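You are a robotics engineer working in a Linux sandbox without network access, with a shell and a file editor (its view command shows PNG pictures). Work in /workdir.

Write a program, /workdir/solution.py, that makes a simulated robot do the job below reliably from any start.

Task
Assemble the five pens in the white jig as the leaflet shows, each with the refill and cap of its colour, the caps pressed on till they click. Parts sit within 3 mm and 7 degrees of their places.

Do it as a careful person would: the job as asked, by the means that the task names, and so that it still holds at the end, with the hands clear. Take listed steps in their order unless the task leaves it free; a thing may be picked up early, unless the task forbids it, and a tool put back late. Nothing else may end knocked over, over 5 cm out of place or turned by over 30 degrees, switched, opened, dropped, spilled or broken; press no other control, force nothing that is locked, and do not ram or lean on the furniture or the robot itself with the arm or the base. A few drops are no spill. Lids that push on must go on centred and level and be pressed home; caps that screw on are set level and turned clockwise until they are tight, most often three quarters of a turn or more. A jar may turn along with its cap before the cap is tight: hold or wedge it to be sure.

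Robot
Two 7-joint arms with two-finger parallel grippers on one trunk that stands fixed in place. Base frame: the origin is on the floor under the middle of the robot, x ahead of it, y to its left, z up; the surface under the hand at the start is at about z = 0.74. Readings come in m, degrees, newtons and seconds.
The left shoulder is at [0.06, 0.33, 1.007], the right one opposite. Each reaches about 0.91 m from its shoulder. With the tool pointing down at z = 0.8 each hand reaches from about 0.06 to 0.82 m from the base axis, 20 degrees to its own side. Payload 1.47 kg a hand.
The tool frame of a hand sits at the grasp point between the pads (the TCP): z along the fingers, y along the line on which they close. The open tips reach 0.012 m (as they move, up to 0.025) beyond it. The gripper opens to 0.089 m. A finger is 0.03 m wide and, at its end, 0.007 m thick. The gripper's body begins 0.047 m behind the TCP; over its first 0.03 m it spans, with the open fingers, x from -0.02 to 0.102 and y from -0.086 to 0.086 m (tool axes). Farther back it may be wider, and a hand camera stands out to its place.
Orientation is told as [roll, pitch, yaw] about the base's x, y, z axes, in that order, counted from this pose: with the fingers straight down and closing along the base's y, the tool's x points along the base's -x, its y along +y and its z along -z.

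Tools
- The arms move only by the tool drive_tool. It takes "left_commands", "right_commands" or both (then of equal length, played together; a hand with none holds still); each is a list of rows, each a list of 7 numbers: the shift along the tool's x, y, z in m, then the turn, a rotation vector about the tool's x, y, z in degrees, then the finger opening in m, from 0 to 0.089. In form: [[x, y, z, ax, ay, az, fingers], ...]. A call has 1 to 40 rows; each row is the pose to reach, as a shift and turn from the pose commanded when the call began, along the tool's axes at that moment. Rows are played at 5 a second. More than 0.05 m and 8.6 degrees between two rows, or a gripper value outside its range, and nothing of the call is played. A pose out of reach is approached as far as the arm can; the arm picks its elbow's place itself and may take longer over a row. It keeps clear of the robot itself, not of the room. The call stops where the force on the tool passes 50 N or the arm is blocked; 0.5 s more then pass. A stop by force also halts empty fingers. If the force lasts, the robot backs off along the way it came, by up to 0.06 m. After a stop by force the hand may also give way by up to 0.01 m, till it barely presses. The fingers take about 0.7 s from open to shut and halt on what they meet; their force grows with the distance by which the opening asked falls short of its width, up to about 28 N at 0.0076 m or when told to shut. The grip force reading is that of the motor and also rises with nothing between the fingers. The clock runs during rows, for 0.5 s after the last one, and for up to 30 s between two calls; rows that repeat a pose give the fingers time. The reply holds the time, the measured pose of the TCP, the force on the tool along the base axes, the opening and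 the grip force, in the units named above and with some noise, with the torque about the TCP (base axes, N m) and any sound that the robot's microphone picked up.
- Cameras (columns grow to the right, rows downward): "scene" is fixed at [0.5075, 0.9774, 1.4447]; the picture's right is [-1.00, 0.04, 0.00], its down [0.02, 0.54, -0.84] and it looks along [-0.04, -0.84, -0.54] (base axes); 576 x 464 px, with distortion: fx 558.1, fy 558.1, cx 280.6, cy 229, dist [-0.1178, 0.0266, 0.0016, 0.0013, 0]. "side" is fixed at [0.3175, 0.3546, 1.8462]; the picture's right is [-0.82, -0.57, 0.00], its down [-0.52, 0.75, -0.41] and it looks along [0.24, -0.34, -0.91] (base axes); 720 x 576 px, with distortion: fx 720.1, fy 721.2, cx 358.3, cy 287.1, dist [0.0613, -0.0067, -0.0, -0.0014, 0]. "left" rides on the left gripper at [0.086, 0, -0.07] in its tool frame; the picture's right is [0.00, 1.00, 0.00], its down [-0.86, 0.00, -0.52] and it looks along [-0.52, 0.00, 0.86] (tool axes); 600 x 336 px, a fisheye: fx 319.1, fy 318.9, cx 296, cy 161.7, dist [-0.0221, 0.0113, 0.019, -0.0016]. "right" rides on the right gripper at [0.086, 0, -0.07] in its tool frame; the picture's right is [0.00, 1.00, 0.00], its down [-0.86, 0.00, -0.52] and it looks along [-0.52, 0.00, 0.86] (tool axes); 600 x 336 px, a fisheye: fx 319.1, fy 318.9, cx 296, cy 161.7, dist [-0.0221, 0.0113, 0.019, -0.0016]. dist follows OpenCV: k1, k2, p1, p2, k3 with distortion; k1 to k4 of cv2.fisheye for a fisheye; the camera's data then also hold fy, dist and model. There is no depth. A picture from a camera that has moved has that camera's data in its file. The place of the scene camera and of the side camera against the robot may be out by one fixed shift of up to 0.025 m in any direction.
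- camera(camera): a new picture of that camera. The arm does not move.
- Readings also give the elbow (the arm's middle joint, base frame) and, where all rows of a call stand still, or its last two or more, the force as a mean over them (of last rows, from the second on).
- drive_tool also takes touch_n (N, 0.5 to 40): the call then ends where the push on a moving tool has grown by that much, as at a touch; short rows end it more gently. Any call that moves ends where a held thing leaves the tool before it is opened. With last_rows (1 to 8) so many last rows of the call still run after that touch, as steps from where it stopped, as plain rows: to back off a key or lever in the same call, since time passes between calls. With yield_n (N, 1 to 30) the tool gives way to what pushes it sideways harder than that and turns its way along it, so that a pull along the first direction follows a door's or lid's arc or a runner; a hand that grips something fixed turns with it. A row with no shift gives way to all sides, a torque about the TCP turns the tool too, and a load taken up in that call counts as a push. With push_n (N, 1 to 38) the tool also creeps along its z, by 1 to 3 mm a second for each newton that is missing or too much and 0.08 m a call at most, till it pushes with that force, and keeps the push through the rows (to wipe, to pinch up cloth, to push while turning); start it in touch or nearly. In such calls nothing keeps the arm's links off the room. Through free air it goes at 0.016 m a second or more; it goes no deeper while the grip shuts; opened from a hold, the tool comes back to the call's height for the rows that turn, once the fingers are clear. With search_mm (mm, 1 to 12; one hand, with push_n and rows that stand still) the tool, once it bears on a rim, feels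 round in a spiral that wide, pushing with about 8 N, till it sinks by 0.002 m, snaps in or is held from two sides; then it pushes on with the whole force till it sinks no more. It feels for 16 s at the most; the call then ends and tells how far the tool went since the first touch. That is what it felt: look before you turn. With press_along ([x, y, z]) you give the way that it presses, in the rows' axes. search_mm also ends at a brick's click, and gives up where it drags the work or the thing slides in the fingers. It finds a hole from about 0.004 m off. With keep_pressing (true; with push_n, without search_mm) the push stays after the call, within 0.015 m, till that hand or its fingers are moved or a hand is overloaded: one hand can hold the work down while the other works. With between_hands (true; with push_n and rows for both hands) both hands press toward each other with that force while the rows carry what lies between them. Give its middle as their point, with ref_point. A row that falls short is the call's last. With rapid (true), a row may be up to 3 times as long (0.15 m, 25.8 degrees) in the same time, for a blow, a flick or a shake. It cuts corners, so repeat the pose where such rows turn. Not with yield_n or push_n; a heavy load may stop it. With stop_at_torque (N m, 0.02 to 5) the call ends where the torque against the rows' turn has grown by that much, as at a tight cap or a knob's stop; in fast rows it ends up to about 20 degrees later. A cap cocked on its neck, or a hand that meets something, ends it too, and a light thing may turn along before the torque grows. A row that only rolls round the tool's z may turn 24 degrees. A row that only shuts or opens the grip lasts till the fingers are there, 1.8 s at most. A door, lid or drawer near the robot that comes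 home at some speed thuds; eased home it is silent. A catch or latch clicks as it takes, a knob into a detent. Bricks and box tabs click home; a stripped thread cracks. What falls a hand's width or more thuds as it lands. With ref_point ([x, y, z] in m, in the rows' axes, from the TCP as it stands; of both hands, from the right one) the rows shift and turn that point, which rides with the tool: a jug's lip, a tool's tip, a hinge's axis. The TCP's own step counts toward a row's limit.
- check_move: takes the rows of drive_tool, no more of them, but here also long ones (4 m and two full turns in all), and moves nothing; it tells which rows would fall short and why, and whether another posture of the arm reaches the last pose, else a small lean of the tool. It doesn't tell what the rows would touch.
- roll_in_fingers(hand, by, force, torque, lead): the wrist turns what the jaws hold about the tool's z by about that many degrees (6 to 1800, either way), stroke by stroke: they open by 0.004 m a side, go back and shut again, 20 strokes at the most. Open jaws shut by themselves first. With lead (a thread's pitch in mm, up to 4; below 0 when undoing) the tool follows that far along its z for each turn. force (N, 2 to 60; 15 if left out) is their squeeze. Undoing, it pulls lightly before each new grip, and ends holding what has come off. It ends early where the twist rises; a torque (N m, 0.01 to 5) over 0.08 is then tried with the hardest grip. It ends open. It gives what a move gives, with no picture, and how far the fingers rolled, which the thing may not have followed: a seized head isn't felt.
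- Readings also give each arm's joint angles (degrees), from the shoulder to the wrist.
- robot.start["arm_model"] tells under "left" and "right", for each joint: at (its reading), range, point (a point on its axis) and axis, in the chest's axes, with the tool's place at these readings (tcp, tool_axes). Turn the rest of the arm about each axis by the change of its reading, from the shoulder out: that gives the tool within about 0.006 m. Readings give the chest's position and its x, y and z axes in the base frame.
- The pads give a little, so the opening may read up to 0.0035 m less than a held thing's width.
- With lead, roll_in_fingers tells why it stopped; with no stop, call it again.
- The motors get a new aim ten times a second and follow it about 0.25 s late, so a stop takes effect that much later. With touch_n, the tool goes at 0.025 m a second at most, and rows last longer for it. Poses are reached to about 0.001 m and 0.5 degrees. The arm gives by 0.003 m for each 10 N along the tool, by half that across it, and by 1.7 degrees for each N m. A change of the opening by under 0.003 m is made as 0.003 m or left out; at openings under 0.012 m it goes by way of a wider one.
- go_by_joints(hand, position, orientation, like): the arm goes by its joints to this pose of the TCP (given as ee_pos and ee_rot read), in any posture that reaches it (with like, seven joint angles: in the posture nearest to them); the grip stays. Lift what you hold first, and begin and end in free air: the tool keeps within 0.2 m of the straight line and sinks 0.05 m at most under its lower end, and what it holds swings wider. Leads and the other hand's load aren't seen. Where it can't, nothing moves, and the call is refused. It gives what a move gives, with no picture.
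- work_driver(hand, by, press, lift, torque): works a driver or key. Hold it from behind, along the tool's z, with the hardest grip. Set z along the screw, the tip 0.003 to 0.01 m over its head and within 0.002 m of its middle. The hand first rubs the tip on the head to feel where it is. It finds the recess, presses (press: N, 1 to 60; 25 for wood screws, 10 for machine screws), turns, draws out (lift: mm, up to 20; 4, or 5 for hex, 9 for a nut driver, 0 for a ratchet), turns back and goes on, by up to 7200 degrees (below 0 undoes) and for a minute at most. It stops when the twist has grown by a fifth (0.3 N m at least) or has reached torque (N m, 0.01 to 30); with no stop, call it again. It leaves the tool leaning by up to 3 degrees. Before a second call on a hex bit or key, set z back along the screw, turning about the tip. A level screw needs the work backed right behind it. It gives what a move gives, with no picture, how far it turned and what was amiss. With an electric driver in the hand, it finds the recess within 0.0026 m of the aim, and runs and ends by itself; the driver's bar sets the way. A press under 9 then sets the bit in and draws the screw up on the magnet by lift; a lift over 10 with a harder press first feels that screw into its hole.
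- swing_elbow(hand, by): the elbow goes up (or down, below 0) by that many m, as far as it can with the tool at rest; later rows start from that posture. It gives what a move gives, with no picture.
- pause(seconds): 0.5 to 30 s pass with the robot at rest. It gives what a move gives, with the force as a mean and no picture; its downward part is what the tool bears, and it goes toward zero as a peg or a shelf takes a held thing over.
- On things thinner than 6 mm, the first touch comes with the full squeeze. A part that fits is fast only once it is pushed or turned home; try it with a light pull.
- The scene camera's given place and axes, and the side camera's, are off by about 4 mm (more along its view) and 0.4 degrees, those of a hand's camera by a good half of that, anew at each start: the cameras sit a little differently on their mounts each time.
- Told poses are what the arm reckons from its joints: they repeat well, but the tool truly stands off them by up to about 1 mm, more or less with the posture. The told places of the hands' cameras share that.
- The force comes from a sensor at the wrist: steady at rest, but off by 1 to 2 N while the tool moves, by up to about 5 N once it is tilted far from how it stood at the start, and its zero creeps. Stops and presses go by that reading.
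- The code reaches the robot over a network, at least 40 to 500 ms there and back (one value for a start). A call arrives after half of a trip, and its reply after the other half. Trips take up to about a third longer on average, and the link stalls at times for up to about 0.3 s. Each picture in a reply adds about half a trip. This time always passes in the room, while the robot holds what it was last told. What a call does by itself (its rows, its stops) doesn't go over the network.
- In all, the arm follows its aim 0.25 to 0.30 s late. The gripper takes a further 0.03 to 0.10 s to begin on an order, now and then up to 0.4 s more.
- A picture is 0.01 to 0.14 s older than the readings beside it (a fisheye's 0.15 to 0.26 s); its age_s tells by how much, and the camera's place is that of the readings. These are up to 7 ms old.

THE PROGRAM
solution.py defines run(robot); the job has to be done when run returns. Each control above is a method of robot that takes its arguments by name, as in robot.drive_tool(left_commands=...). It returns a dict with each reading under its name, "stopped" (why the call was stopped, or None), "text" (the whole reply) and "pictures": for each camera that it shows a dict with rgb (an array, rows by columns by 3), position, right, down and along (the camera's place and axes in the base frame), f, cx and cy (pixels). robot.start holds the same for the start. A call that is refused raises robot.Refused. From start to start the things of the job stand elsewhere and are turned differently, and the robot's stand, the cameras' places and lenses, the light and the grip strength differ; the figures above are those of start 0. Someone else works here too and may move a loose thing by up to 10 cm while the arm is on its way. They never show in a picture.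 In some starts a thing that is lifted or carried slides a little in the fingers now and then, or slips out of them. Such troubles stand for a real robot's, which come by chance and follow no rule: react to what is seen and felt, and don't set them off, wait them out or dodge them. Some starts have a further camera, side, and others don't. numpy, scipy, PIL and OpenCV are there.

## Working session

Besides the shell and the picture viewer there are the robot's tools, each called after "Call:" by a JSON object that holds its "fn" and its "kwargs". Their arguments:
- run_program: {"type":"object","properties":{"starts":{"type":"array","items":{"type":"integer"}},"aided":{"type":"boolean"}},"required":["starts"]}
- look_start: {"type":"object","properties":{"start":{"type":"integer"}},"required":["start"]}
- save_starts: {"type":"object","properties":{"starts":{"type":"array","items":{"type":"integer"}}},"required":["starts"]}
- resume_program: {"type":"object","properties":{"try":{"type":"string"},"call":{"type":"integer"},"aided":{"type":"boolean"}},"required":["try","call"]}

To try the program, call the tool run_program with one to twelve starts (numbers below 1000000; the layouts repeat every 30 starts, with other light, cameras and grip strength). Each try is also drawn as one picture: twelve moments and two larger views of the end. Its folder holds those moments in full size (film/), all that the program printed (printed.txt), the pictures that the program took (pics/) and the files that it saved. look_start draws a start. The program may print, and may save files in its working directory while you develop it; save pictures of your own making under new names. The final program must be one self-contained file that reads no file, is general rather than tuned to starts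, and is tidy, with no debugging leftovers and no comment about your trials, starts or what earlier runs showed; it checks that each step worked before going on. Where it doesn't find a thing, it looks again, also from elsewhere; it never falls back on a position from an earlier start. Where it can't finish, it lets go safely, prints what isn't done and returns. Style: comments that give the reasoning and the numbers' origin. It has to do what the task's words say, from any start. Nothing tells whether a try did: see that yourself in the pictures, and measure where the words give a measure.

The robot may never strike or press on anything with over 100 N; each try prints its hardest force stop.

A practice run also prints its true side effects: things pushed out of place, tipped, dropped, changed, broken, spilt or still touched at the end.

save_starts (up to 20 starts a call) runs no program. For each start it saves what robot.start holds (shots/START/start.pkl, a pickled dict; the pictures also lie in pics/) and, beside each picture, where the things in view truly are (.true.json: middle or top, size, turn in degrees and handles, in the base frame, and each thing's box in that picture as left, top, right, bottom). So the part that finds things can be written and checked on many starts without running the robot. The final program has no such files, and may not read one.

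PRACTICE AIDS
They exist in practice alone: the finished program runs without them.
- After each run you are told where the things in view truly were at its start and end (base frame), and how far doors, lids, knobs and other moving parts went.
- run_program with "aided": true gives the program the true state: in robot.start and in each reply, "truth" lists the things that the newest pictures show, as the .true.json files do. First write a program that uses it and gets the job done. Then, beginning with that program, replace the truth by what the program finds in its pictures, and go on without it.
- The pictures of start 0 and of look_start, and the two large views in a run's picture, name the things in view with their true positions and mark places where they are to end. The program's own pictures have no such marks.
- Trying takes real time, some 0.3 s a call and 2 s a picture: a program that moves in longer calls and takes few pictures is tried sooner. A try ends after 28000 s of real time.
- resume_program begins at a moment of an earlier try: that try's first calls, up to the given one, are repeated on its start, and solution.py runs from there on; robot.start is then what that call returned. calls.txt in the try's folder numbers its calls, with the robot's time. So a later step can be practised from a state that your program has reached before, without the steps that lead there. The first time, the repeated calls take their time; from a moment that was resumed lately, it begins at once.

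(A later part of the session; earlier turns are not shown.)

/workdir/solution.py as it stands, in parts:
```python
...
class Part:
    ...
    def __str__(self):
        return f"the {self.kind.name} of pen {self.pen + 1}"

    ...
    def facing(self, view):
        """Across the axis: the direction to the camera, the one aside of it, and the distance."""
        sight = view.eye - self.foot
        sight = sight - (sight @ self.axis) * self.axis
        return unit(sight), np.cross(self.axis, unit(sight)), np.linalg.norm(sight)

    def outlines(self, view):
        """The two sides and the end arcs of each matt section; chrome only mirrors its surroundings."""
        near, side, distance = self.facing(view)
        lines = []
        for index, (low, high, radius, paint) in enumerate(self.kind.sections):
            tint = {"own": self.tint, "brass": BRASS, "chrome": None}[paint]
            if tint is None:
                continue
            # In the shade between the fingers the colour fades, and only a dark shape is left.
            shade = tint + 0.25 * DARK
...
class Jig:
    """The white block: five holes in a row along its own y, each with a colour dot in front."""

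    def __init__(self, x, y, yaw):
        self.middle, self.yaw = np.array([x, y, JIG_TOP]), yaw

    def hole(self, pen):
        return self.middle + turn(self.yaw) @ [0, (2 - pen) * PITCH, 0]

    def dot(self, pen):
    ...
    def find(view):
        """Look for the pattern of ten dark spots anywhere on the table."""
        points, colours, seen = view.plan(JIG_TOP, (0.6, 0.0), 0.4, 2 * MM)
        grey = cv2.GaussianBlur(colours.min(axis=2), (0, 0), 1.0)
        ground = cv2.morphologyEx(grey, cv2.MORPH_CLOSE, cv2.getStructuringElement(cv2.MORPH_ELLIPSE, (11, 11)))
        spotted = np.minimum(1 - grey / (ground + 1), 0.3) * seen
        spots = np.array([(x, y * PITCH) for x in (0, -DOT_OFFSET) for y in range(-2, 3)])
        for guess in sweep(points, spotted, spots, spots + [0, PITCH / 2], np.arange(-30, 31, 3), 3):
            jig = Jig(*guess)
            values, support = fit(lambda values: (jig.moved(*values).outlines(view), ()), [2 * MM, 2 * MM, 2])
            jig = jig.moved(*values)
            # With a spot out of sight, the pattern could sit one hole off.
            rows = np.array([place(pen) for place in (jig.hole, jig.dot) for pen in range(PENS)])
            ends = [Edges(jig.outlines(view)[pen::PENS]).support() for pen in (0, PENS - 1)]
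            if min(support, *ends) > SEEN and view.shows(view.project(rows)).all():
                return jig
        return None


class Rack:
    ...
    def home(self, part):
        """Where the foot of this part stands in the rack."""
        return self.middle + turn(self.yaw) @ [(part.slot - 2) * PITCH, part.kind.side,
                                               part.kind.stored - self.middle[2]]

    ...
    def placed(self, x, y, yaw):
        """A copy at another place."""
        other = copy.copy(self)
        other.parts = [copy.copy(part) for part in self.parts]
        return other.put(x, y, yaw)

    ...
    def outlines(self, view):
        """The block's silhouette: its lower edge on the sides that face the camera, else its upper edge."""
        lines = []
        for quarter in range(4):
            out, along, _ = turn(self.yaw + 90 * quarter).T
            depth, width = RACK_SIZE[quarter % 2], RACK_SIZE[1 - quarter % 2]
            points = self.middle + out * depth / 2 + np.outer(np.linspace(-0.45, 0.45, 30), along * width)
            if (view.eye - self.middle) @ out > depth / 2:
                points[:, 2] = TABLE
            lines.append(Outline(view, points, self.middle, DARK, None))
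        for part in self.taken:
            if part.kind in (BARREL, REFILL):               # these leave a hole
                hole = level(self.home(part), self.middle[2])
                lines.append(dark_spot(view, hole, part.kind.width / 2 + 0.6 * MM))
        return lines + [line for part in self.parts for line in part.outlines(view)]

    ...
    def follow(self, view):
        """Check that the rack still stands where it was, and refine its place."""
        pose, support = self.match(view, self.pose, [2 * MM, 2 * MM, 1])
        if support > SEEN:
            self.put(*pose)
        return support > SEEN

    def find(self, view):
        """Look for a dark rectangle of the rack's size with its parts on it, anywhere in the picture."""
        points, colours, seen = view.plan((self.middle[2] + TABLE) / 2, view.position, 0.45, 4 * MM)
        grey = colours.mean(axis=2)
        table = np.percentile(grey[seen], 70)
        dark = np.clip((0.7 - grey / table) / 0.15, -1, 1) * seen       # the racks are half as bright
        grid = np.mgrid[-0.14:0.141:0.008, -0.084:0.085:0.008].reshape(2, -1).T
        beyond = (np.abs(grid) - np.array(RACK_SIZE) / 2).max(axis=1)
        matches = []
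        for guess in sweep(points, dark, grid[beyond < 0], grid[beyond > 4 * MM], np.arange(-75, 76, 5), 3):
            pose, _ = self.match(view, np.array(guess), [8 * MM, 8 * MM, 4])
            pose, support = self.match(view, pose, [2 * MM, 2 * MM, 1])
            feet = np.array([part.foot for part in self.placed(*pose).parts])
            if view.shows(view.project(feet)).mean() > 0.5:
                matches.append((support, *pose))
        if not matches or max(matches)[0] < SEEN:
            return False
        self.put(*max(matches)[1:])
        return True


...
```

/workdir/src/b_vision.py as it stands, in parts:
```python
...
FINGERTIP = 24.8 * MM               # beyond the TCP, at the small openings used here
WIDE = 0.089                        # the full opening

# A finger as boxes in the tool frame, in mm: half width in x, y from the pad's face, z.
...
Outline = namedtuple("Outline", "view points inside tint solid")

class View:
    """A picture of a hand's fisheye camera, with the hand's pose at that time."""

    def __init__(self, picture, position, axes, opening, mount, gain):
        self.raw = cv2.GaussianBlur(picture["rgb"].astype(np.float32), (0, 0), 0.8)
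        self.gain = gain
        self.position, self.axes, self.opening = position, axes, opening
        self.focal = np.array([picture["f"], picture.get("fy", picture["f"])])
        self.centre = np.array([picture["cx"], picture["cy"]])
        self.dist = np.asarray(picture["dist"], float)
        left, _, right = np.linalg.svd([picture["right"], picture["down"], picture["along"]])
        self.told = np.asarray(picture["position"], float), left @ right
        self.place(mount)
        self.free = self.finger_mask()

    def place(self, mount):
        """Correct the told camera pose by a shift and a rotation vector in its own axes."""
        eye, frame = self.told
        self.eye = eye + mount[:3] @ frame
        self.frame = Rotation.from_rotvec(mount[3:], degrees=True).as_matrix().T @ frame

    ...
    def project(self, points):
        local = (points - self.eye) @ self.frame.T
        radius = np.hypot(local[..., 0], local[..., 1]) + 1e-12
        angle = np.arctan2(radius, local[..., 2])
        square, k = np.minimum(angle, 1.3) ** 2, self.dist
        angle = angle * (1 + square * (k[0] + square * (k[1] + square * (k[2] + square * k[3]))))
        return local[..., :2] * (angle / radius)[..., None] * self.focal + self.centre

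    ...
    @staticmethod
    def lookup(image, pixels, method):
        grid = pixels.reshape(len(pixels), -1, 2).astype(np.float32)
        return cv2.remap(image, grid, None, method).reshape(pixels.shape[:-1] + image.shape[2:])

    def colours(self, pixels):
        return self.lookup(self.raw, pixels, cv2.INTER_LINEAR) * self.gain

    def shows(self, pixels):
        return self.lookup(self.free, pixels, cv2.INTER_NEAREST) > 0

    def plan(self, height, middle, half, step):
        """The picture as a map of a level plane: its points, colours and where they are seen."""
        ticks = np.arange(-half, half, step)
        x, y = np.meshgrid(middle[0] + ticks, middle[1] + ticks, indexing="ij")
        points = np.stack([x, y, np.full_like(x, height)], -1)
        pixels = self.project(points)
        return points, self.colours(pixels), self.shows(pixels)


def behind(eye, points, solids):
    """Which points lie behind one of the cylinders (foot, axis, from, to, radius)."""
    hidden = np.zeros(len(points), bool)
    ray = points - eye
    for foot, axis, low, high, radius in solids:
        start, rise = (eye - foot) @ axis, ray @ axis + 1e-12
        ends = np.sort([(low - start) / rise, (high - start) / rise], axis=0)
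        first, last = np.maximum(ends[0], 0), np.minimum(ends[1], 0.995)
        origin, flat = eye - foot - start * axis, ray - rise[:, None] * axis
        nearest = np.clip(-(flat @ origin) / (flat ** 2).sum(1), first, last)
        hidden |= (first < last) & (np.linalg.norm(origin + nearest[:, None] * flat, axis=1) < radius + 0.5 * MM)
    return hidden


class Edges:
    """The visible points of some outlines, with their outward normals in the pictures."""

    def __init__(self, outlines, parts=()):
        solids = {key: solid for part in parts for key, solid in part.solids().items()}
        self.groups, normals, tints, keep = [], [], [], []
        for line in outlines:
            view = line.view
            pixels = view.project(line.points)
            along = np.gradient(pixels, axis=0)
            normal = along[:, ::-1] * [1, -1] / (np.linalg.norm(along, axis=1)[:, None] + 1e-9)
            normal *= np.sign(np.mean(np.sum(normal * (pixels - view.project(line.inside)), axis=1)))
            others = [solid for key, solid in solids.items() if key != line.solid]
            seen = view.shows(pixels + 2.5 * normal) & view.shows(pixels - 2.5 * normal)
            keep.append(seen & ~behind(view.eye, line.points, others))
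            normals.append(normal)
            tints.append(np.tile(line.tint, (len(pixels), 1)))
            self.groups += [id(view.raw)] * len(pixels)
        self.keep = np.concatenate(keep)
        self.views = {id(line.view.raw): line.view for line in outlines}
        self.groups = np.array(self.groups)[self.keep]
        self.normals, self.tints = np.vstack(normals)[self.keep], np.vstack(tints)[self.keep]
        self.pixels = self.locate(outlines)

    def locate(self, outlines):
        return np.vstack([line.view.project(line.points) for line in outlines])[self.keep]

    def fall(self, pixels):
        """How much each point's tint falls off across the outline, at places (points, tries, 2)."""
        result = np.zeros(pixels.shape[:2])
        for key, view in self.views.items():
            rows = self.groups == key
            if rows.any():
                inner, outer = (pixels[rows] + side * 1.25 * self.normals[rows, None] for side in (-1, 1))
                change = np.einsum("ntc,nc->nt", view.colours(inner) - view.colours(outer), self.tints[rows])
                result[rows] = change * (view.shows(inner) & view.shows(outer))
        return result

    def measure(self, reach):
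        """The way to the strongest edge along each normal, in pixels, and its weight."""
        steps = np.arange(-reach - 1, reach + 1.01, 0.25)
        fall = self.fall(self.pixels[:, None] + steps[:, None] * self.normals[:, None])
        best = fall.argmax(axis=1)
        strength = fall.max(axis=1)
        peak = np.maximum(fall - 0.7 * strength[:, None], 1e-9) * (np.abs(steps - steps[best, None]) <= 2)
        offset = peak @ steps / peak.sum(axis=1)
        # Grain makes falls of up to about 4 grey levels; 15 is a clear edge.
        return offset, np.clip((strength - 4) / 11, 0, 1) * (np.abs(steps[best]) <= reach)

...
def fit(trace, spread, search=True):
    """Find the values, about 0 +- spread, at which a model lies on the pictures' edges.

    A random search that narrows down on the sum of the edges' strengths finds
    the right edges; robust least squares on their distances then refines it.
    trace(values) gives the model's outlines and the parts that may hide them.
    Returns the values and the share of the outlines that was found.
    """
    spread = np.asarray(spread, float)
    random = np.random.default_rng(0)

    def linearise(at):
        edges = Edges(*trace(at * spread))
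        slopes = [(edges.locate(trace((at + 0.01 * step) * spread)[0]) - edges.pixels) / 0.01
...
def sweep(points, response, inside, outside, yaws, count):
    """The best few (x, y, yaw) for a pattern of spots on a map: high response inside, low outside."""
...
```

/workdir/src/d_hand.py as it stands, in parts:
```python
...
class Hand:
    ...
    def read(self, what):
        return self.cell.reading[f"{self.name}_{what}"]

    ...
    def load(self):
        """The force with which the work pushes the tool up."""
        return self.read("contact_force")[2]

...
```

View /workdir/runs/016_start1/film.png

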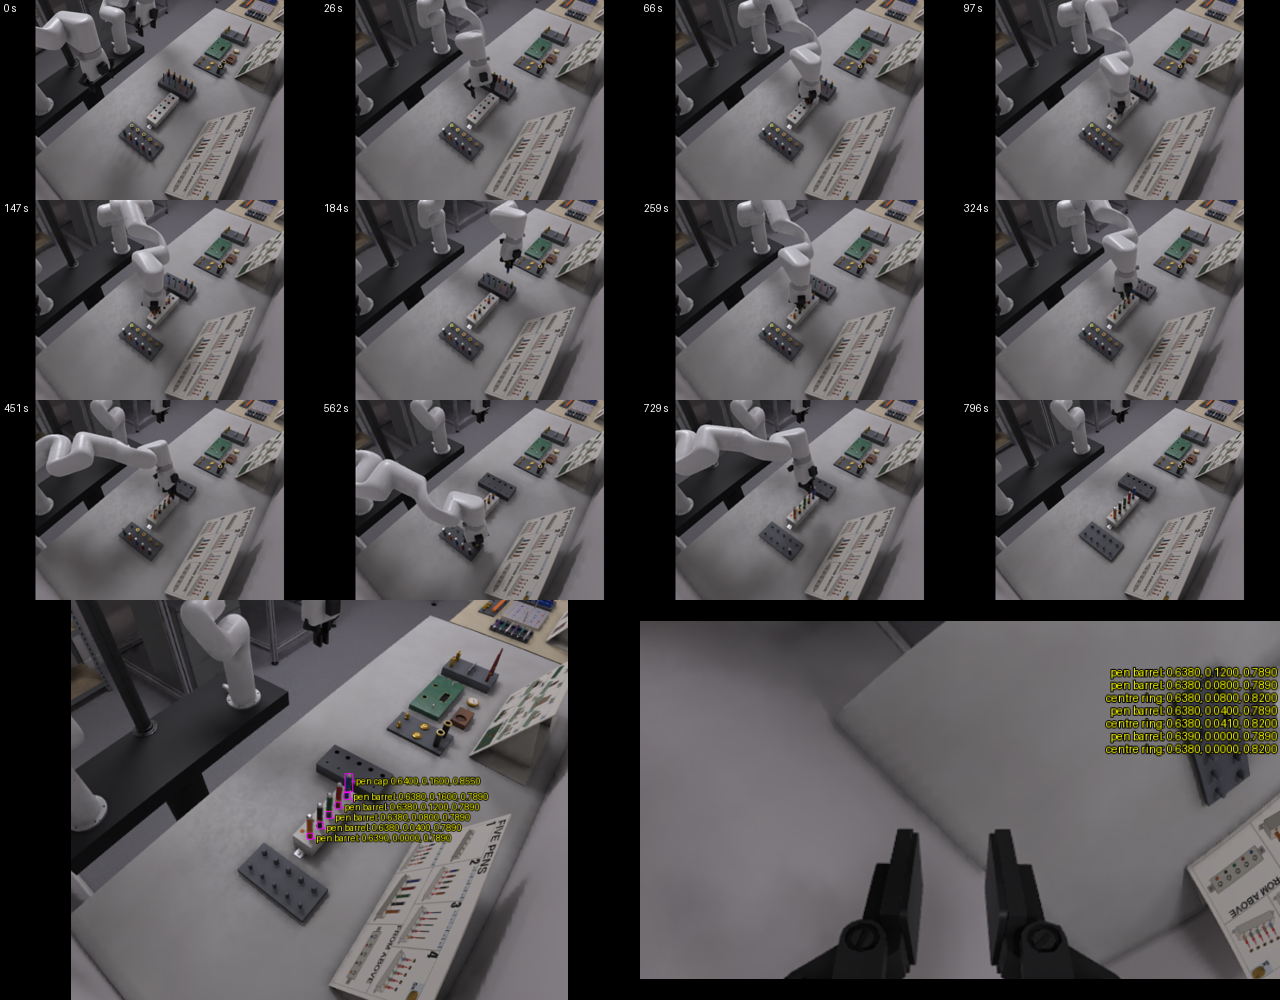

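```bash
cd /workdir; cp -r src src_v1; cat > src/a_head.py <<'E'
"""Assemble five pens in the white jig: barrels, refills, centre rings, caps.

Everything is found with the two hand cameras. Each camera is first calibrated
on the jig; after that the known shapes of the kit are fitted to the edges in
its pictures. A part is taken from its rack, looked at in the fingers, lowered
into its place by touch and looked at again. One that slips out of the fingers
is searched for and picked up where it lies. Lengths are in m and angles in
degrees, in the base frame unless said otherwise.
"""
import copy
import itertools
from collections import namedtuple

import cv2
import numpy as np
from scipy.optimize import least_squares, linear_sum_assignment
from scipy.spatial.transform import Rotation

MM = 0.001
AHEAD, LEFT, UP = np.eye(3)

# ---------------------------------------------------------------- the kit
# Sizes are those of the kit, measured by triangulation and by touch.
TABLE = 0.740
PENS = 5
PITCH = 40 * MM                     # between neighbours, in the jig and in both racks
JIG_TOP = TABLE + 50 * MM
NECK_TOP = TABLE + 92 * MM          # of a barrel in the jig
REFILL_TOP = TABLE + 122 * MM       # of a refill in its barrel
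HOLE_RADIUS, DOT_RADIUS = 7.5 * MM, 6 * MM
DOT_OFFSET = 23.5 * MM              # from each hole to its colour dot
RACK_SIZE = (210 * MM, 100 * MM)

# A part is a stack of cylinders. Places on it count from its foot, which is its lower end in the pen.
Section = namedtuple("Section", "low high radius paint")
Kind = namedtuple("Kind", [
    "name", "length", "width", "sections",
    "stored", "side",               # in the rack: the height of the foot, the row's place across the rack
    "seated",                       # the height of the foot in the finished pen
    "entry",                        # the height of what it has to pass first on its way down
    "freed", "caught",              # the foot is lowered to the first height; from the second on it is safely in
    "tips",                         # where the fingertips end when it is taken standing
    "station",                      # where they touch the table when it is taken lying
])


def sections(*rows):
    return tuple(Section(low * MM, high * MM, radius * MM, paint) for low, high, radius, paint in rows)


# The barrel drops its last few mm by itself, which leaves it free of side load.
BARREL = Kind("barrel", 86 * MM, 14 * MM,
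              sections((18, 70, 6.8, "own"), (70, 85.7, 5.1, "brass"), (0, 18, 3, "chrome")),
              stored=TABLE + 6 * MM, side=26 * MM, seated=TABLE + 6 * MM, entry=JIG_TOP,
              freed=TABLE + 12 * MM, caught=TABLE + 30 * MM, tips=48 * MM, station=64 * MM)
# The barrel's bore narrows 28 mm below the neck. A refill that is pushed there
# may wedge, while a free one slides by; so it is let go above that step.
REFILL = Kind("refill", 98 * MM, 5.5 * MM, sections((11, 96.5, 2.7, "own"), (0, 11, 1.2, "chrome")),
              stored=TABLE + 6 * MM, side=-26 * MM, seated=TABLE + 24 * MM, entry=NECK_TOP,
              freed=NECK_TOP - 22 * MM, caught=NECK_TOP - 12 * MM, tips=72 * MM, station=55 * MM)
RING = Kind("ring", 8 * MM, 17 * MM, sections((0.5, 8, 8.2, "brass")),
            stored=TABLE + 24 * MM, side=26 * MM, seated=TABLE + 76 * MM, entry=REFILL_TOP,
            freed=TABLE + 74 * MM, caught=TABLE + 82 * MM, tips=-6.5 * MM, station=4 * MM)
CAP = Kind("cap", 61 * MM, 14 * MM, sections((0, 54, 6.8, "own"), (54, 61, 5.5, "chrome")),
           stored=TABLE + 14 * MM, side=-26 * MM, seated=TABLE + 84 * MM, entry=REFILL_TOP,
           freed=TABLE + 82 * MM, caught=TABLE + 89 * MM, tips=22 * MM, station=24 * MM)
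KINDS = (BARREL, REFILL, RING, CAP)     # in the leaflet's order

# A tint is the direction in RGB along which a surface stands out from grey surroundings.
DARK = -np.ones(3) / 3
BRASS = np.array([0.606, 0.170, -0.776])


class Trouble(Exception):
    """A step did not work out."""


# ---------------------------------------------------------------- geometry
def unit(vector):
    return vector / np.linalg.norm(vector, axis=-1, keepdims=True)


def level(point, height):
    return np.array([point[0], point[1], height])


def heading(vector):
    return np.degrees(np.arctan2(vector[1], vector[0]))


def wrap(angle):
    return (angle + 180) % 360 - 180


def turn(yaw):
    """The rotation about the vertical by this angle."""
    cos, sin = np.cos(np.radians(yaw)), np.sin(np.radians(yaw))
    return np.array([[cos, -sin, 0.0], [sin, cos, 0.0], [0.0, 0.0, 1.0]])


def across(axis):
    """Two directions at right angles to an axis, or to each of several."""
    first = unit(np.cross(axis, [0.01, 0.003, 1]))
    return first, np.cross(axis, first)


def tool_axes(roll, pitch, yaw):
    """The tool's axes, as columns, for an orientation as the robot tells it."""
    return Rotation.from_euler("xyz", [roll, pitch, yaw], degrees=True).as_matrix() @ np.diag([-1.0, 1, -1])


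class Pose(namedtuple("Pose", "position pitch yaw")):
    """A pose of the tool in which the fingers close on a level line. The yaw counts whole turns too."""

    @property
    def axes(self):
        return tool_axes(0, self.pitch, self.yaw)

    def at(self, position):
        return self._replace(position=position)

    def at_height(self, height):
        return self.at(level(self.position, height))


def crossing(start, change, low, high):
    """From which share to which share of its way a ray lies between two bounds."""
    return np.sort([(low - start) / (change + 1e-12), (high - start) / (change + 1e-12)], axis=0)


SHORT_OF = 0.995                    # sight lines end just short of a point, so that its own surface spares it


class Cylinder(namedtuple("Cylinder", "foot axis low high radius")):
    def distance(self, points):
        along = (points - self.foot) @ self.axis
        aside = np.linalg.norm(points - self.foot - along[:, None] * self.axis, axis=1)
        return np.max([aside - self.radius, self.low - along, along - self.high], axis=0)

    def hides(self, eye, points):
        ray = points - eye
        start, rise = (eye - self.foot) @ self.axis, ray @ self.axis
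        first, last = np.clip(crossing(start, rise, self.low, self.high), 0, SHORT_OF)
        origin, flat = eye - self.foot - start * self.axis, ray - rise[:, None] * self.axis
        nearest = np.clip(-(flat @ origin) / ((flat ** 2).sum(axis=1) + 1e-12), first, last)
        return (first < last) & (np.linalg.norm(origin + nearest[:, None] * flat, axis=1) < self.radius + 0.5 * MM)


class Block(namedtuple("Block", "middle yaw size")):
    """An upright box, given by the middle of its top."""

    def distance(self, points):
        local = (points - self.middle) @ turn(self.yaw)
        return np.maximum((np.abs(local[:, :2]) - np.array(self.size) / 2).max(axis=1), local[:, 2])

    def hides(self, eye, points):
        half = np.array(self.size) / 2
        first, last = crossing((eye - self.middle) @ turn(self.yaw), (points - eye) @ turn(self.yaw),
                               np.append(-half, -1), np.append(half, 0))
        return np.maximum(first.max(axis=1), 0) < np.minimum(last.min(axis=1), SHORT_OF)


def solids_of(things):
    return {key: solid for thing in things for key, solid in thing.solids().items()}


E
python3 - <<'E'
s=open('/workdir/src/b_vision.py').read()
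a=s.index('def behind('); b=s.index('    def locate(self, outlines):')
s=s[:a]+'''class Edges:
    """The points of some outlines that no thing hides, with their outward normals in the pictures."""

    def __init__(self, outlines, things=()):
        self.views = list({id(line.view): line.view for line in outlines}.values())
        counts = [len(line.points) for line in outlines]
        groups = np.repeat([self.views.index(line.view) for line in outlines], counts)
        points = np.vstack([line.points for line in outlines])
        normals, self.keep = [], []
        for line in outlines:
            pixels = line.view.project(line.points)
            along = np.gradient(pixels, axis=0)
            normal = along[:, ::-1] * [1, -1] / (np.linalg.norm(along, axis=1)[:, None] + 1e-9)
            normal *= np.sign(np.mean(np.sum(normal * (pixels - line.view.project(line.inside)), axis=1)))
            normals.append(normal)
            self.keep.extend(line.view.shows(pixels + 2.5 * normal) & line.view.shows(pixels - 2.5 * normal))
        self.keep = np.array(self.keep)
        for key, solid in solids_of(things).items():
            foreign = np.repeat([line.solid != key for line in outlines], counts)
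            for index, view in enumerate(self.views):
                rows = foreign & self.keep & (groups == index)
                self.keep[rows] = ~solid.hides(view.eye, points[rows])
        self.groups, self.normals = groups[self.keep], np.vstack(normals)[self.keep]
        self.tints = np.repeat([line.tint for line in outlines], counts, axis=0)[self.keep]
        self.pixels = self.locate(outlines)

'''+s[b:]
s=s.replace('''        for key, view in self.views.items():
            rows = self.groups == key
''','''        for index, view in enumerate(self.views):
            rows = self.groups == index
''')
s=s.replace('''    def plan(self, height''','''    def sees(self, points, things):
        """Which points lie in the picture with none of the things in front."""
        seen = self.shows(self.project(points))
        for solid in solids_of(things).values():
            seen[seen] = ~solid.hides(self.eye, points[seen])
        return seen

    def likeness(self, tint):
        """For each pixel, from 0 to 1, how much it looks like a matt surface of this tint."""
        colours = self.raw * self.gain
        grey, colour = colours.mean(axis=2), chroma(colours)
        strength = np.linalg.norm(colour, axis=2) + 1e-6
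        if tint is DARK:            # black is under half as bright as whatever it lies on
            ground = cv2.morphologyEx(grey, cv2.MORPH_CLOSE, np.ones((35, 35)))
            return ramp(grey / (ground + 1), 0.6, 0.45) * ramp(strength, 0.3, 0.2) * self.free
        # The nearest hues, brass and orange, lie 18 degrees apart.
        hue = np.degrees(np.arccos(np.clip(colour @ tint / strength, -1, 1)))
        return ramp(strength, 0.12, 0.24) * ramp(hue, 15, 9) * self.free

    def plan(self, height''')
s=s.replace('''class View:''','''def ramp(value, none, full):
    return np.clip((value - none) / (full - none), 0, 1)


def chroma(colour):
    """A colour without its brightness; near 0 for black and grey."""
    grey = colour.mean(axis=-1, keepdims=True)
    return (colour - grey) / (grey + 25)


class View:''')
s=s.replace('''    def __init__(self, picture, position, axes, opening, mount, gain):''','''    def __init__(self, picture, hand):''')
s=s.replace('''        self.gain = gain
        self.position, self.axes, self.opening = position, axes, opening
''','''        self.gain = hand.gain
        self.position, self.axes, self.opening = hand.position, hand.axes, hand.opening
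''')
s=s.replace('''        self.told = np.asarray(picture["position"], float), left @ right
        self.place(mount)
''','''        self.told = picture["position"] + hand.offset, left @ right
        self.place(hand.mount)
''')
s=s.replace('''    def lookup(image, pixels, method):
        grid = pixels.reshape(len(pixels), -1, 2).astype(np.float32)
        return cv2.remap(image, grid, None, method).reshape(pixels.shape[:-1] + image.shape[2:])
''','''    def lookup(image, pixels, method=cv2.INTER_LINEAR):
        count = pixels.size // 2    # OpenCV wants them as a picture of moderate width
        grid = np.zeros((count // 256 + 1, 256, 2), np.float32)
        grid.reshape(-1, 2)[:count] = pixels.reshape(-1, 2)
        values = cv2.remap(image, grid, None, method).reshape(-1, *image.shape[2:])
        return values[:count].reshape(pixels.shape[:-1] + image.shape[2:])
''')
s=s.replace("self.lookup(self.raw, pixels, cv2.INTER_LINEAR)","self.lookup(self.raw, pixels)")
s=s.replace("np.clip((strength - 4) / 11, 0, 1)","ramp(strength, 4, 15)")
s=s.replace("outlines and the parts that may hide them","outlines and the things that may hide them")
s=s.replace('''WIDE = 0.089                        # the full opening
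''','''PAD = 15 * MM                       # half the width of a finger
WIDE = 0.089                        # the full opening
SEEN = 0.45                         # a thing is there if this share of its outline is found
''')
open('/workdir/src/b_vision.py','w').write(s.rstrip()+'\n\n\n')
E
cat > src/c_things.py <<'E'
# ---------------------------------------------------------------- the things
STORED, HELD, LOST, LOOSE, SET = "stored", "held", "lost", "loose", "set"


class Part:
    """A barrel, refill, ring or cap, on an axis that points from its foot to its top."""

    def __init__(self, kind, rack, slot):
        self.kind, self.rack, self.slot = kind, rack, slot
        self.state = STORED
        self.foot, self.axis = np.zeros(3), UP
        self.tint = BRASS if kind is RING else None     # the others' colours have to be read
        self.pen = slot             # the jig's hole that it belongs to; the rings are all alike
        self.misses = 0

    def __str__(self):
        return f"the {self.kind.name} of pen {self.pen + 1}"

    def at(self, length):
        return self.foot + np.multiply.outer(length, self.axis)

    @property
    def top(self):
        return self.at(self.kind.length)

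    @property
    def middle(self):
        return self.at(self.kind.length / 2)

    @property
    def upright(self):
        return self.axis[2] > np.cos(np.radians(12))

    def placed(self, foot, axis=UP):
        """A copy at another place."""
        other = copy.copy(self)
        other.foot, other.axis = foot, axis
        return other

    def solids(self):
        return {(self.kind.name, self.slot, index): Cylinder(self.foot, self.axis, *section[:3])
                for index, section in enumerate(self.kind.sections)}

    def facing(self, view):
        """Across the axis: the direction to the camera, the one aside of it, and the distance."""
        sight = view.eye - self.foot
        sight = sight - (sight @ self.axis) * self.axis
        return unit(sight), np.cross(self.axis, unit(sight)), np.linalg.norm(sight)

    def outlines(self, view):
        """The two sides and the end arcs of each matt section; chrome only mirrors its surroundings."""
        near, side, distance = self.facing(view)
        eye = (view.eye - self.foot) @ self.axis
        arc = np.linspace(-0.9, 0.9, 14)
        lines = []
        for index, (low, high, radius, paint) in enumerate(self.kind.sections):
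            tint = {"own": self.tint, "brass": BRASS, "chrome": None}[paint]
            if tint is None:
                continue

            def rim(lengths, angles):
                return self.at(lengths) + radius * (np.outer(np.cos(angles), near) + np.outer(np.sin(angles), side))

            # In the shade between the fingers the colour fades, and only a dark shape is left.
            shade = tint + 0.25 * DARK
            edge = np.arccos(min(radius / distance, 0.95))
            lengths = np.linspace(low + MM, high - MM, max(int((high - low) / (2 * MM)), 6))
            pieces = [(rim(lengths, sign * edge), shade) for sign in (-1, 1)]
            for end, beyond in ((low, eye < low), (high, eye > high)):
                joined = [other for other in self.kind.sections if other.paint != paint and end in other[:2]]
                if self.kind is REFILL and not joined:      # it ends in a ball
                    out = unit(np.cross(self.top - view.eye, side))
                    out *= np.sign(out @ self.axis)
                    ball = np.outer(np.cos(arc * 1.5), out) + np.outer(np.sin(arc * 1.5), side)
                    pieces.append((self.at(end) + radius * ball, shade))
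                elif joined and paint == "brass" and self.tint is not None:     # against the barrel's colour
                    pieces.append((rim(end, arc * edge), unit(BRASS - self.tint)))
                elif beyond and not joined:                 # the end face shows, so its far side is the edge
                    pieces.append((rim(end, np.pi + arc * (np.pi - edge)), shade))
                else:
                    pieces.append((rim(end, arc * edge), shade))
            key = (self.kind.name, self.slot, index)
            lines += [Outline(view, points, self.at((low + high) / 2), way, key) for points, way in pieces]
        return lines

    def locate(self, views, modes, things):
        """Fit the part to some pictures and return the share of its outline that shows.

        modes are the ways in which it may be off: pairs of likely shifts of its foot and its top.
        """
        modes = np.array(modes)

        def bent(values):
            foot_shift, top_shift = np.tensordot(values, modes, 1)
            return self.placed(self.foot + foot_shift, unit(self.top + top_shift - self.foot - foot_shift))

        def trace(values):
            other = bent(values)
            return [line for view in views for line in other.outlines(view)], [*things, other]

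        values, support = fit(trace, np.ones(len(modes)))
        if support > SEEN:
            found = bent(values)
            self.foot, self.axis = found.foot, found.axis
        return support

    def swaying(self, foot, top, along=0.0):
        """The modes of a part whose ends may be off to the side, and that may be off along its axis."""
        modes = [pair for way in across(self.axis) for pair in ((foot * way, 0 * way), (0 * way, top * way))]
        return modes + [(along * self.axis, along * self.axis)] * (along > 0)

    def face(self, view, things):
        """The visible pixels along the coloured side that faces the camera."""
        low, high, radius, _ = self.kind.sections[0]
        points = self.at(np.linspace(low + 3 * MM, high - 3 * MM, 40)) + radius * self.facing(view)[0]
        return view.project(points[view.sees(points, [thing for thing in things if thing is not self])])


def shifting(spread):
    """The modes of a part that may be so much aside as a whole."""
    return [(spread * way, spread * way) for way in (AHEAD, LEFT)]


def dark_spot(view, middle, radius):
    angles = np.linspace(0, 2 * np.pi, 24, endpoint=False)
    circle = np.stack([np.cos(angles), np.sin(angles), 0 * angles], axis=1)
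    return Outline(view, middle + radius * circle, middle, DARK, None)


class Jig:
    """The white block: five holes in a row along its own y, each with a colour dot in front."""

    def __init__(self, x, y, yaw):
        self.middle, self.yaw = np.array([x, y, JIG_TOP]), yaw

    def at(self, x, y, height=JIG_TOP):
        return level(self.middle + turn(self.yaw) @ [x, y, 0], height)

    def hole(self, pen):
        return self.at(0, (2 - pen) * PITCH)

    def dot(self, pen):
        return self.at(-DOT_OFFSET, (2 - pen) * PITCH)

    def spots(self):
        return np.array([place(pen) for place in (self.hole, self.dot) for pen in range(PENS)])

    def moved(self, x, y, yaw):
        return Jig(self.middle[0] + x, self.middle[1] + y, self.yaw + yaw)

    def solids(self):
        return {"jig": Block(self.at(-12 * MM, 0), self.yaw, (70 * MM, 205 * MM)),
                "tabs": Block(self.at(-12 * MM, 0, TABLE + 5 * MM), self.yaw, (24 * MM, 254 * MM))}

    def outlines(self, view, filled=()):
        return ([dark_spot(view, self.dot(pen), DOT_RADIUS) for pen in range(PENS)]
                + [dark_spot(view, self.hole(pen), HOLE_RADIUS) for pen in range(PENS) if pen not in filled])

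    @staticmethod
    def find(view):
        """Look for the pattern of ten dark spots anywhere on the table."""
        points, colours, seen = view.plan(JIG_TOP, (0.6, 0.0), 0.4, 2 * MM)
        grey = cv2.GaussianBlur(colours.min(axis=2), (0, 0), 1.0)
        ground = cv2.morphologyEx(grey, cv2.MORPH_CLOSE, cv2.getStructuringElement(cv2.MORPH_ELLIPSE, (11, 11)))
        spotted = np.minimum(1 - grey / (ground + 1), 0.3) * seen
        spots = Jig(0, 0, 0).spots()[:, :2]
        for guess in sweep(points, spotted, spots, spots + [0, PITCH / 2], np.arange(-30, 31, 3), 3):
            jig = Jig(*guess)
            values, support = fit(lambda values: (jig.moved(*values).outlines(view), ()), [2 * MM, 2 * MM, 2])
            jig = jig.moved(*values)
            # With a spot out of sight, the pattern could sit one hole off.
            ends = [Edges(jig.outlines(view)[pen::PENS]).support() for pen in (0, PENS - 1)]
            if min(support, *ends) > SEEN and view.shows(view.project(jig.spots())).all():
                return jig
        return None


class Rack:
    """A dark block with two rows of five parts, in holes or on pegs. Its own x runs along the rows."""

    def __init__(self, kinds, top):
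        self.kinds, self.name = kinds, f"the rack of the {kinds[0].name}s"
        self.middle, self.yaw, self.found = np.array([0.0, 0.0, top]), 0.0, False
        self.parts = [Part(kind, self, slot) for kind in kinds for slot in range(PENS)]

    @property
    def stored(self):
        return [part for part in self.parts if part.state == STORED]

    @property
    def pose(self):
        return np.array([*self.middle[:2], self.yaw])

    def home(self, part):
        """Where the foot of this part stands in the rack."""
        return level(self.middle + turn(self.yaw) @ [(part.slot - 2) * PITCH, part.kind.side, 0], part.kind.stored)

    def put(self, x, y, yaw):
        self.middle, self.yaw, self.found = np.array([x, y, self.middle[2]]), yaw, True
        for part in self.stored:
            part.foot, part.axis = self.home(part), UP
        return self

    def placed(self, x, y, yaw):
        """A copy at another place."""
        other = copy.copy(self)
        other.parts = [copy.copy(part) for part in self.parts]
        return other.put(x, y, yaw)

    def solids(self):
        pegs = {(self.name, part.kind.name, part.slot): Cylinder(level(self.home(part), self.middle[2]), UP,
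                                                                 0, 18 * MM, 4.5 * MM)
                for part in self.parts if part.kind in (RING, CAP)}
        return {self.name: Block(self.middle, self.yaw, RACK_SIZE), **pegs}

    def outlines(self, view):
        """The block's silhouette: its lower edge on the sides that face the camera, else its upper edge."""
        lines = []
        for quarter in range(4):
            out, along, _ = turn(self.yaw + 90 * quarter).T
            depth, width = RACK_SIZE[quarter % 2], RACK_SIZE[1 - quarter % 2]
            points = self.middle + out * depth / 2 + np.outer(np.linspace(-0.45, 0.45, 30), along * width)
            if (view.eye - self.middle) @ out > depth / 2:
                points[:, 2] = TABLE
            lines.append(Outline(view, points, self.middle, DARK, self.name))
        for part in self.parts:
            if part.state == STORED:
                lines += part.outlines(view)
            elif part.state == SET and part.kind in (BARREL, REFILL):       # these leave a hole
                lines.append(dark_spot(view, level(self.home(part), self.middle[2]), part.kind.width / 2 + 0.6 * MM))
        return lines

    def match(self, views, guess, spread, things):
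        """The pose near a guess that fits the pictures best, and the share of the outlines found."""
        def trace(values):
            other = self.placed(*(guess + values))
            return [line for view in views for line in other.outlines(view)], [*things, other, *other.stored]

        values, support = fit(trace, spread)
        return guess + values, support

    def follow(self, views, things):
        """Check that the rack still stands where it was, and refine its place."""
        pose, support = self.match(views, self.pose, [2 * MM, 2 * MM, 1], things)
        if support > SEEN:
            self.put(*pose)
        return support > SEEN

    def find(self, view, things):
        """Look for a dark rectangle of the rack's size with its parts on it, anywhere in the picture."""
        points, colours, seen = view.plan((self.middle[2] + TABLE) / 2, view.position, 0.45, 4 * MM)
        grey = colours.mean(axis=2)
        table = np.percentile(grey[seen], 70)
        dark = np.clip((0.7 - grey / table) / 0.15, -1, 1) * seen       # the racks are half as bright
        grid = np.mgrid[-0.14:0.141:0.008, -0.084:0.085:0.008].reshape(2, -1).T
        beyond = (np.abs(grid) - np.array(RACK_SIZE) / 2).max(axis=1)
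        matches = []
        for guess in sweep(points, dark, grid[beyond < 0], grid[beyond > 4 * MM], np.arange(-75, 76, 5), 3):
            pose, _ = self.match([view], np.array(guess), [8 * MM, 8 * MM, 4], things)
            pose, support = self.match([view], pose, [2 * MM, 2 * MM, 1], things)
            homes = np.array([self.placed(*pose).home(part) for part in self.parts])
            if view.shows(view.project(homes)).mean() > 0.5:
                matches.append((support, *pose))
        if not matches or max(matches)[0] < SEEN:
            return False
        self.put(*max(matches)[1:])
        return True


E
cat > src/d_stray.py <<'E'
# ---------------------------------------------------------------- a part that has fallen
VOXEL = 2.5 * MM                    # under half the refill's width
ROLL = 0.17                         # a search covers this much to each side


def colour_cloud(views, likes, things, around):
    """A grid of cells over the table, high where the views agree that the sought colour is there."""
    corner = level(around - ROLL, TABLE + VOXEL / 2)
    shape = (int(2 * ROLL / VOXEL),) * 2 + (int(0.17 / VOXEL),)
    cells = corner + VOXEL * np.indices(shape, np.float32).reshape(3, -1).T
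    votes = np.array([view.lookup(like, view.project(cells)) for view, like in zip(views, likes)])
    index = np.flatnonzero((votes > 0.5).sum(axis=0) >= 2)
    for solid in solids_of(things).values():
        index = index[solid.distance(cells[index]) > MM]
    seen = np.array([view.sees(cells[index], things) for view in views])
    pro, contra = (votes[:, index] * seen).sum(axis=0), ((1 - votes[:, index]) * seen).sum(axis=0)
    cloud = np.zeros(len(cells))
    # One view alone tells no depth, and a free view of bare table outweighs two in favour.
    cloud[index] = ramp(pro - 2 * contra, 1, 3)
    return corner, cloud.reshape(shape)


def cloud_guesses(part, corner, cloud, count):
    """The best few copies of the part that lie with their coloured section in the cloud."""
    low, high, radius, _ = part.kind.sections[0]
    along = np.linspace(low - high, high - low, 40) / 2
    angles = 2.4 * np.arange(40)    # a spiral under the surface; the ring is hollow
    ring = radius - 1.5 * MM if part.kind is RING else radius / 2
    random = np.random.default_rng(0)

    def best(middles, axes):
        first, second = across(axes)
        points = middles[:, None] + np.stack([along, ring * np.cos(angles), ring * np.sin(angles)], axis=1) @ \
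            np.stack([axes, first, second], axis=1)
        cells = np.round((points - corner) / VOXEL).astype(int)
        inside = ((cells >= 0) & (cells < cloud.shape)).all(axis=-1)
        row = (cloud[tuple(np.moveaxis(cells * inside[..., None], -1, 0))] * inside).sum(axis=1).argmax()
        return middles[row], axes[row]

    for _ in range(count):
        cells = np.argwhere(cloud > 0)
        if len(cells) < 8:
            return
        starts = corner + VOXEL * random.choice(cells, 30000)
        middle, axis = best(starts + random.normal(size=starts.shape) * 2 * MM, unit(random.normal(size=starts.shape)))
        for width in (1.0, 0.4, 0.2):
            shifts, swings = width * random.normal(size=(2, 3000, 3))
            middle, axis = best(middle + 4 * MM * shifts, unit(axis + 0.15 * swings))
        guess = part.placed(middle - (low + high) / 2 * axis, axis)
        yield guess
        used = Cylinder(guess.foot, axis, low, high, radius).distance(corner + VOXEL * cells) < 2 * VOXEL
        cloud[tuple(cells[used].T)] = 0


def glitter(part, views, things):
    """How much the place of the part's chrome end stands out from the ground just beyond it."""
    low, high, radius, _ = part.kind.sections[-1]
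    outward = 1 if low > 0 else -1
    contrasts = []
    for view in views:
        _, side, _ = part.facing(view)
        lengths, offsets = np.meshgrid(np.linspace(low, high, 8)[2:][::outward] - (outward < 0) * (high - low) / 3.5,
                                       np.linspace(-0.7, 0.7, 5) * radius)
        points = part.at(lengths.ravel()) + np.outer(offsets.ravel(), side)
        seen = view.sees(points, things)
        if seen.mean() > 0.7:
            grey = view.colours(view.project(points[seen])).min(axis=1)
            contrasts.append(np.ptp(grey) / (grey.mean() + 25))
    return np.mean(contrasts) if contrasts else 0.0


def reversed_part(part):
    """The part end for end, with its coloured section in the same place."""
    low, high = part.kind.sections[0][:2]
    return part.placed(part.at(low + high), -part.axis)


def find_stray(part, views, things, around, likely):
    """The part as it lies or stands in these views, or None. likely are copies at places that may hide most of it."""
    likes = [view.likeness(part.tint).astype(np.float32) for view in views]

    def merit(guess, modes):
        """The shares of its outline and of its colour that show; 0 unless two views have a good look at it."""
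        support = guess.locate(views, modes, things)
        faces = [view.lookup(like, guess.face(view, things)) for view, like in zip(views, likes)]
        if sorted(map(len, faces))[-2] < 8:
            return 0.0
        return support * np.concatenate(faces).mean()

    found = [(merit(guess, guess.swaying(MM, 2 * MM, MM)), guess) for guess in likely]
    for guess in cloud_guesses(part, *colour_cloud(views, likes, things, around), 4):
        ways = [(merit(way, way.swaying(1.5 * MM, 1.5 * MM, 3 * MM)), way) for way in (guess, reversed_part(guess))]
        if part.kind is RING:       # its ends are alike
            found.append(max(ways, key=lambda way: way[1].axis[2]))
        else:
            found.append(max(ways, key=lambda way: way[0] + glitter(way[1], views, things)))
    best, stray = max(found, key=lambda way: way[0], default=(0, None))
    return stray if best > SEEN else None


E
git init -q . 2>/dev/null; mv src/d_hand.py src/e_hand.py; mv src/e_work.py src/f_work.py; rm -rf .git; ls src
```

```text
a_head.py
b_vision.py
c_things.py
d_stray.py
e_hand.py
f_work.py
z_dev.py
```

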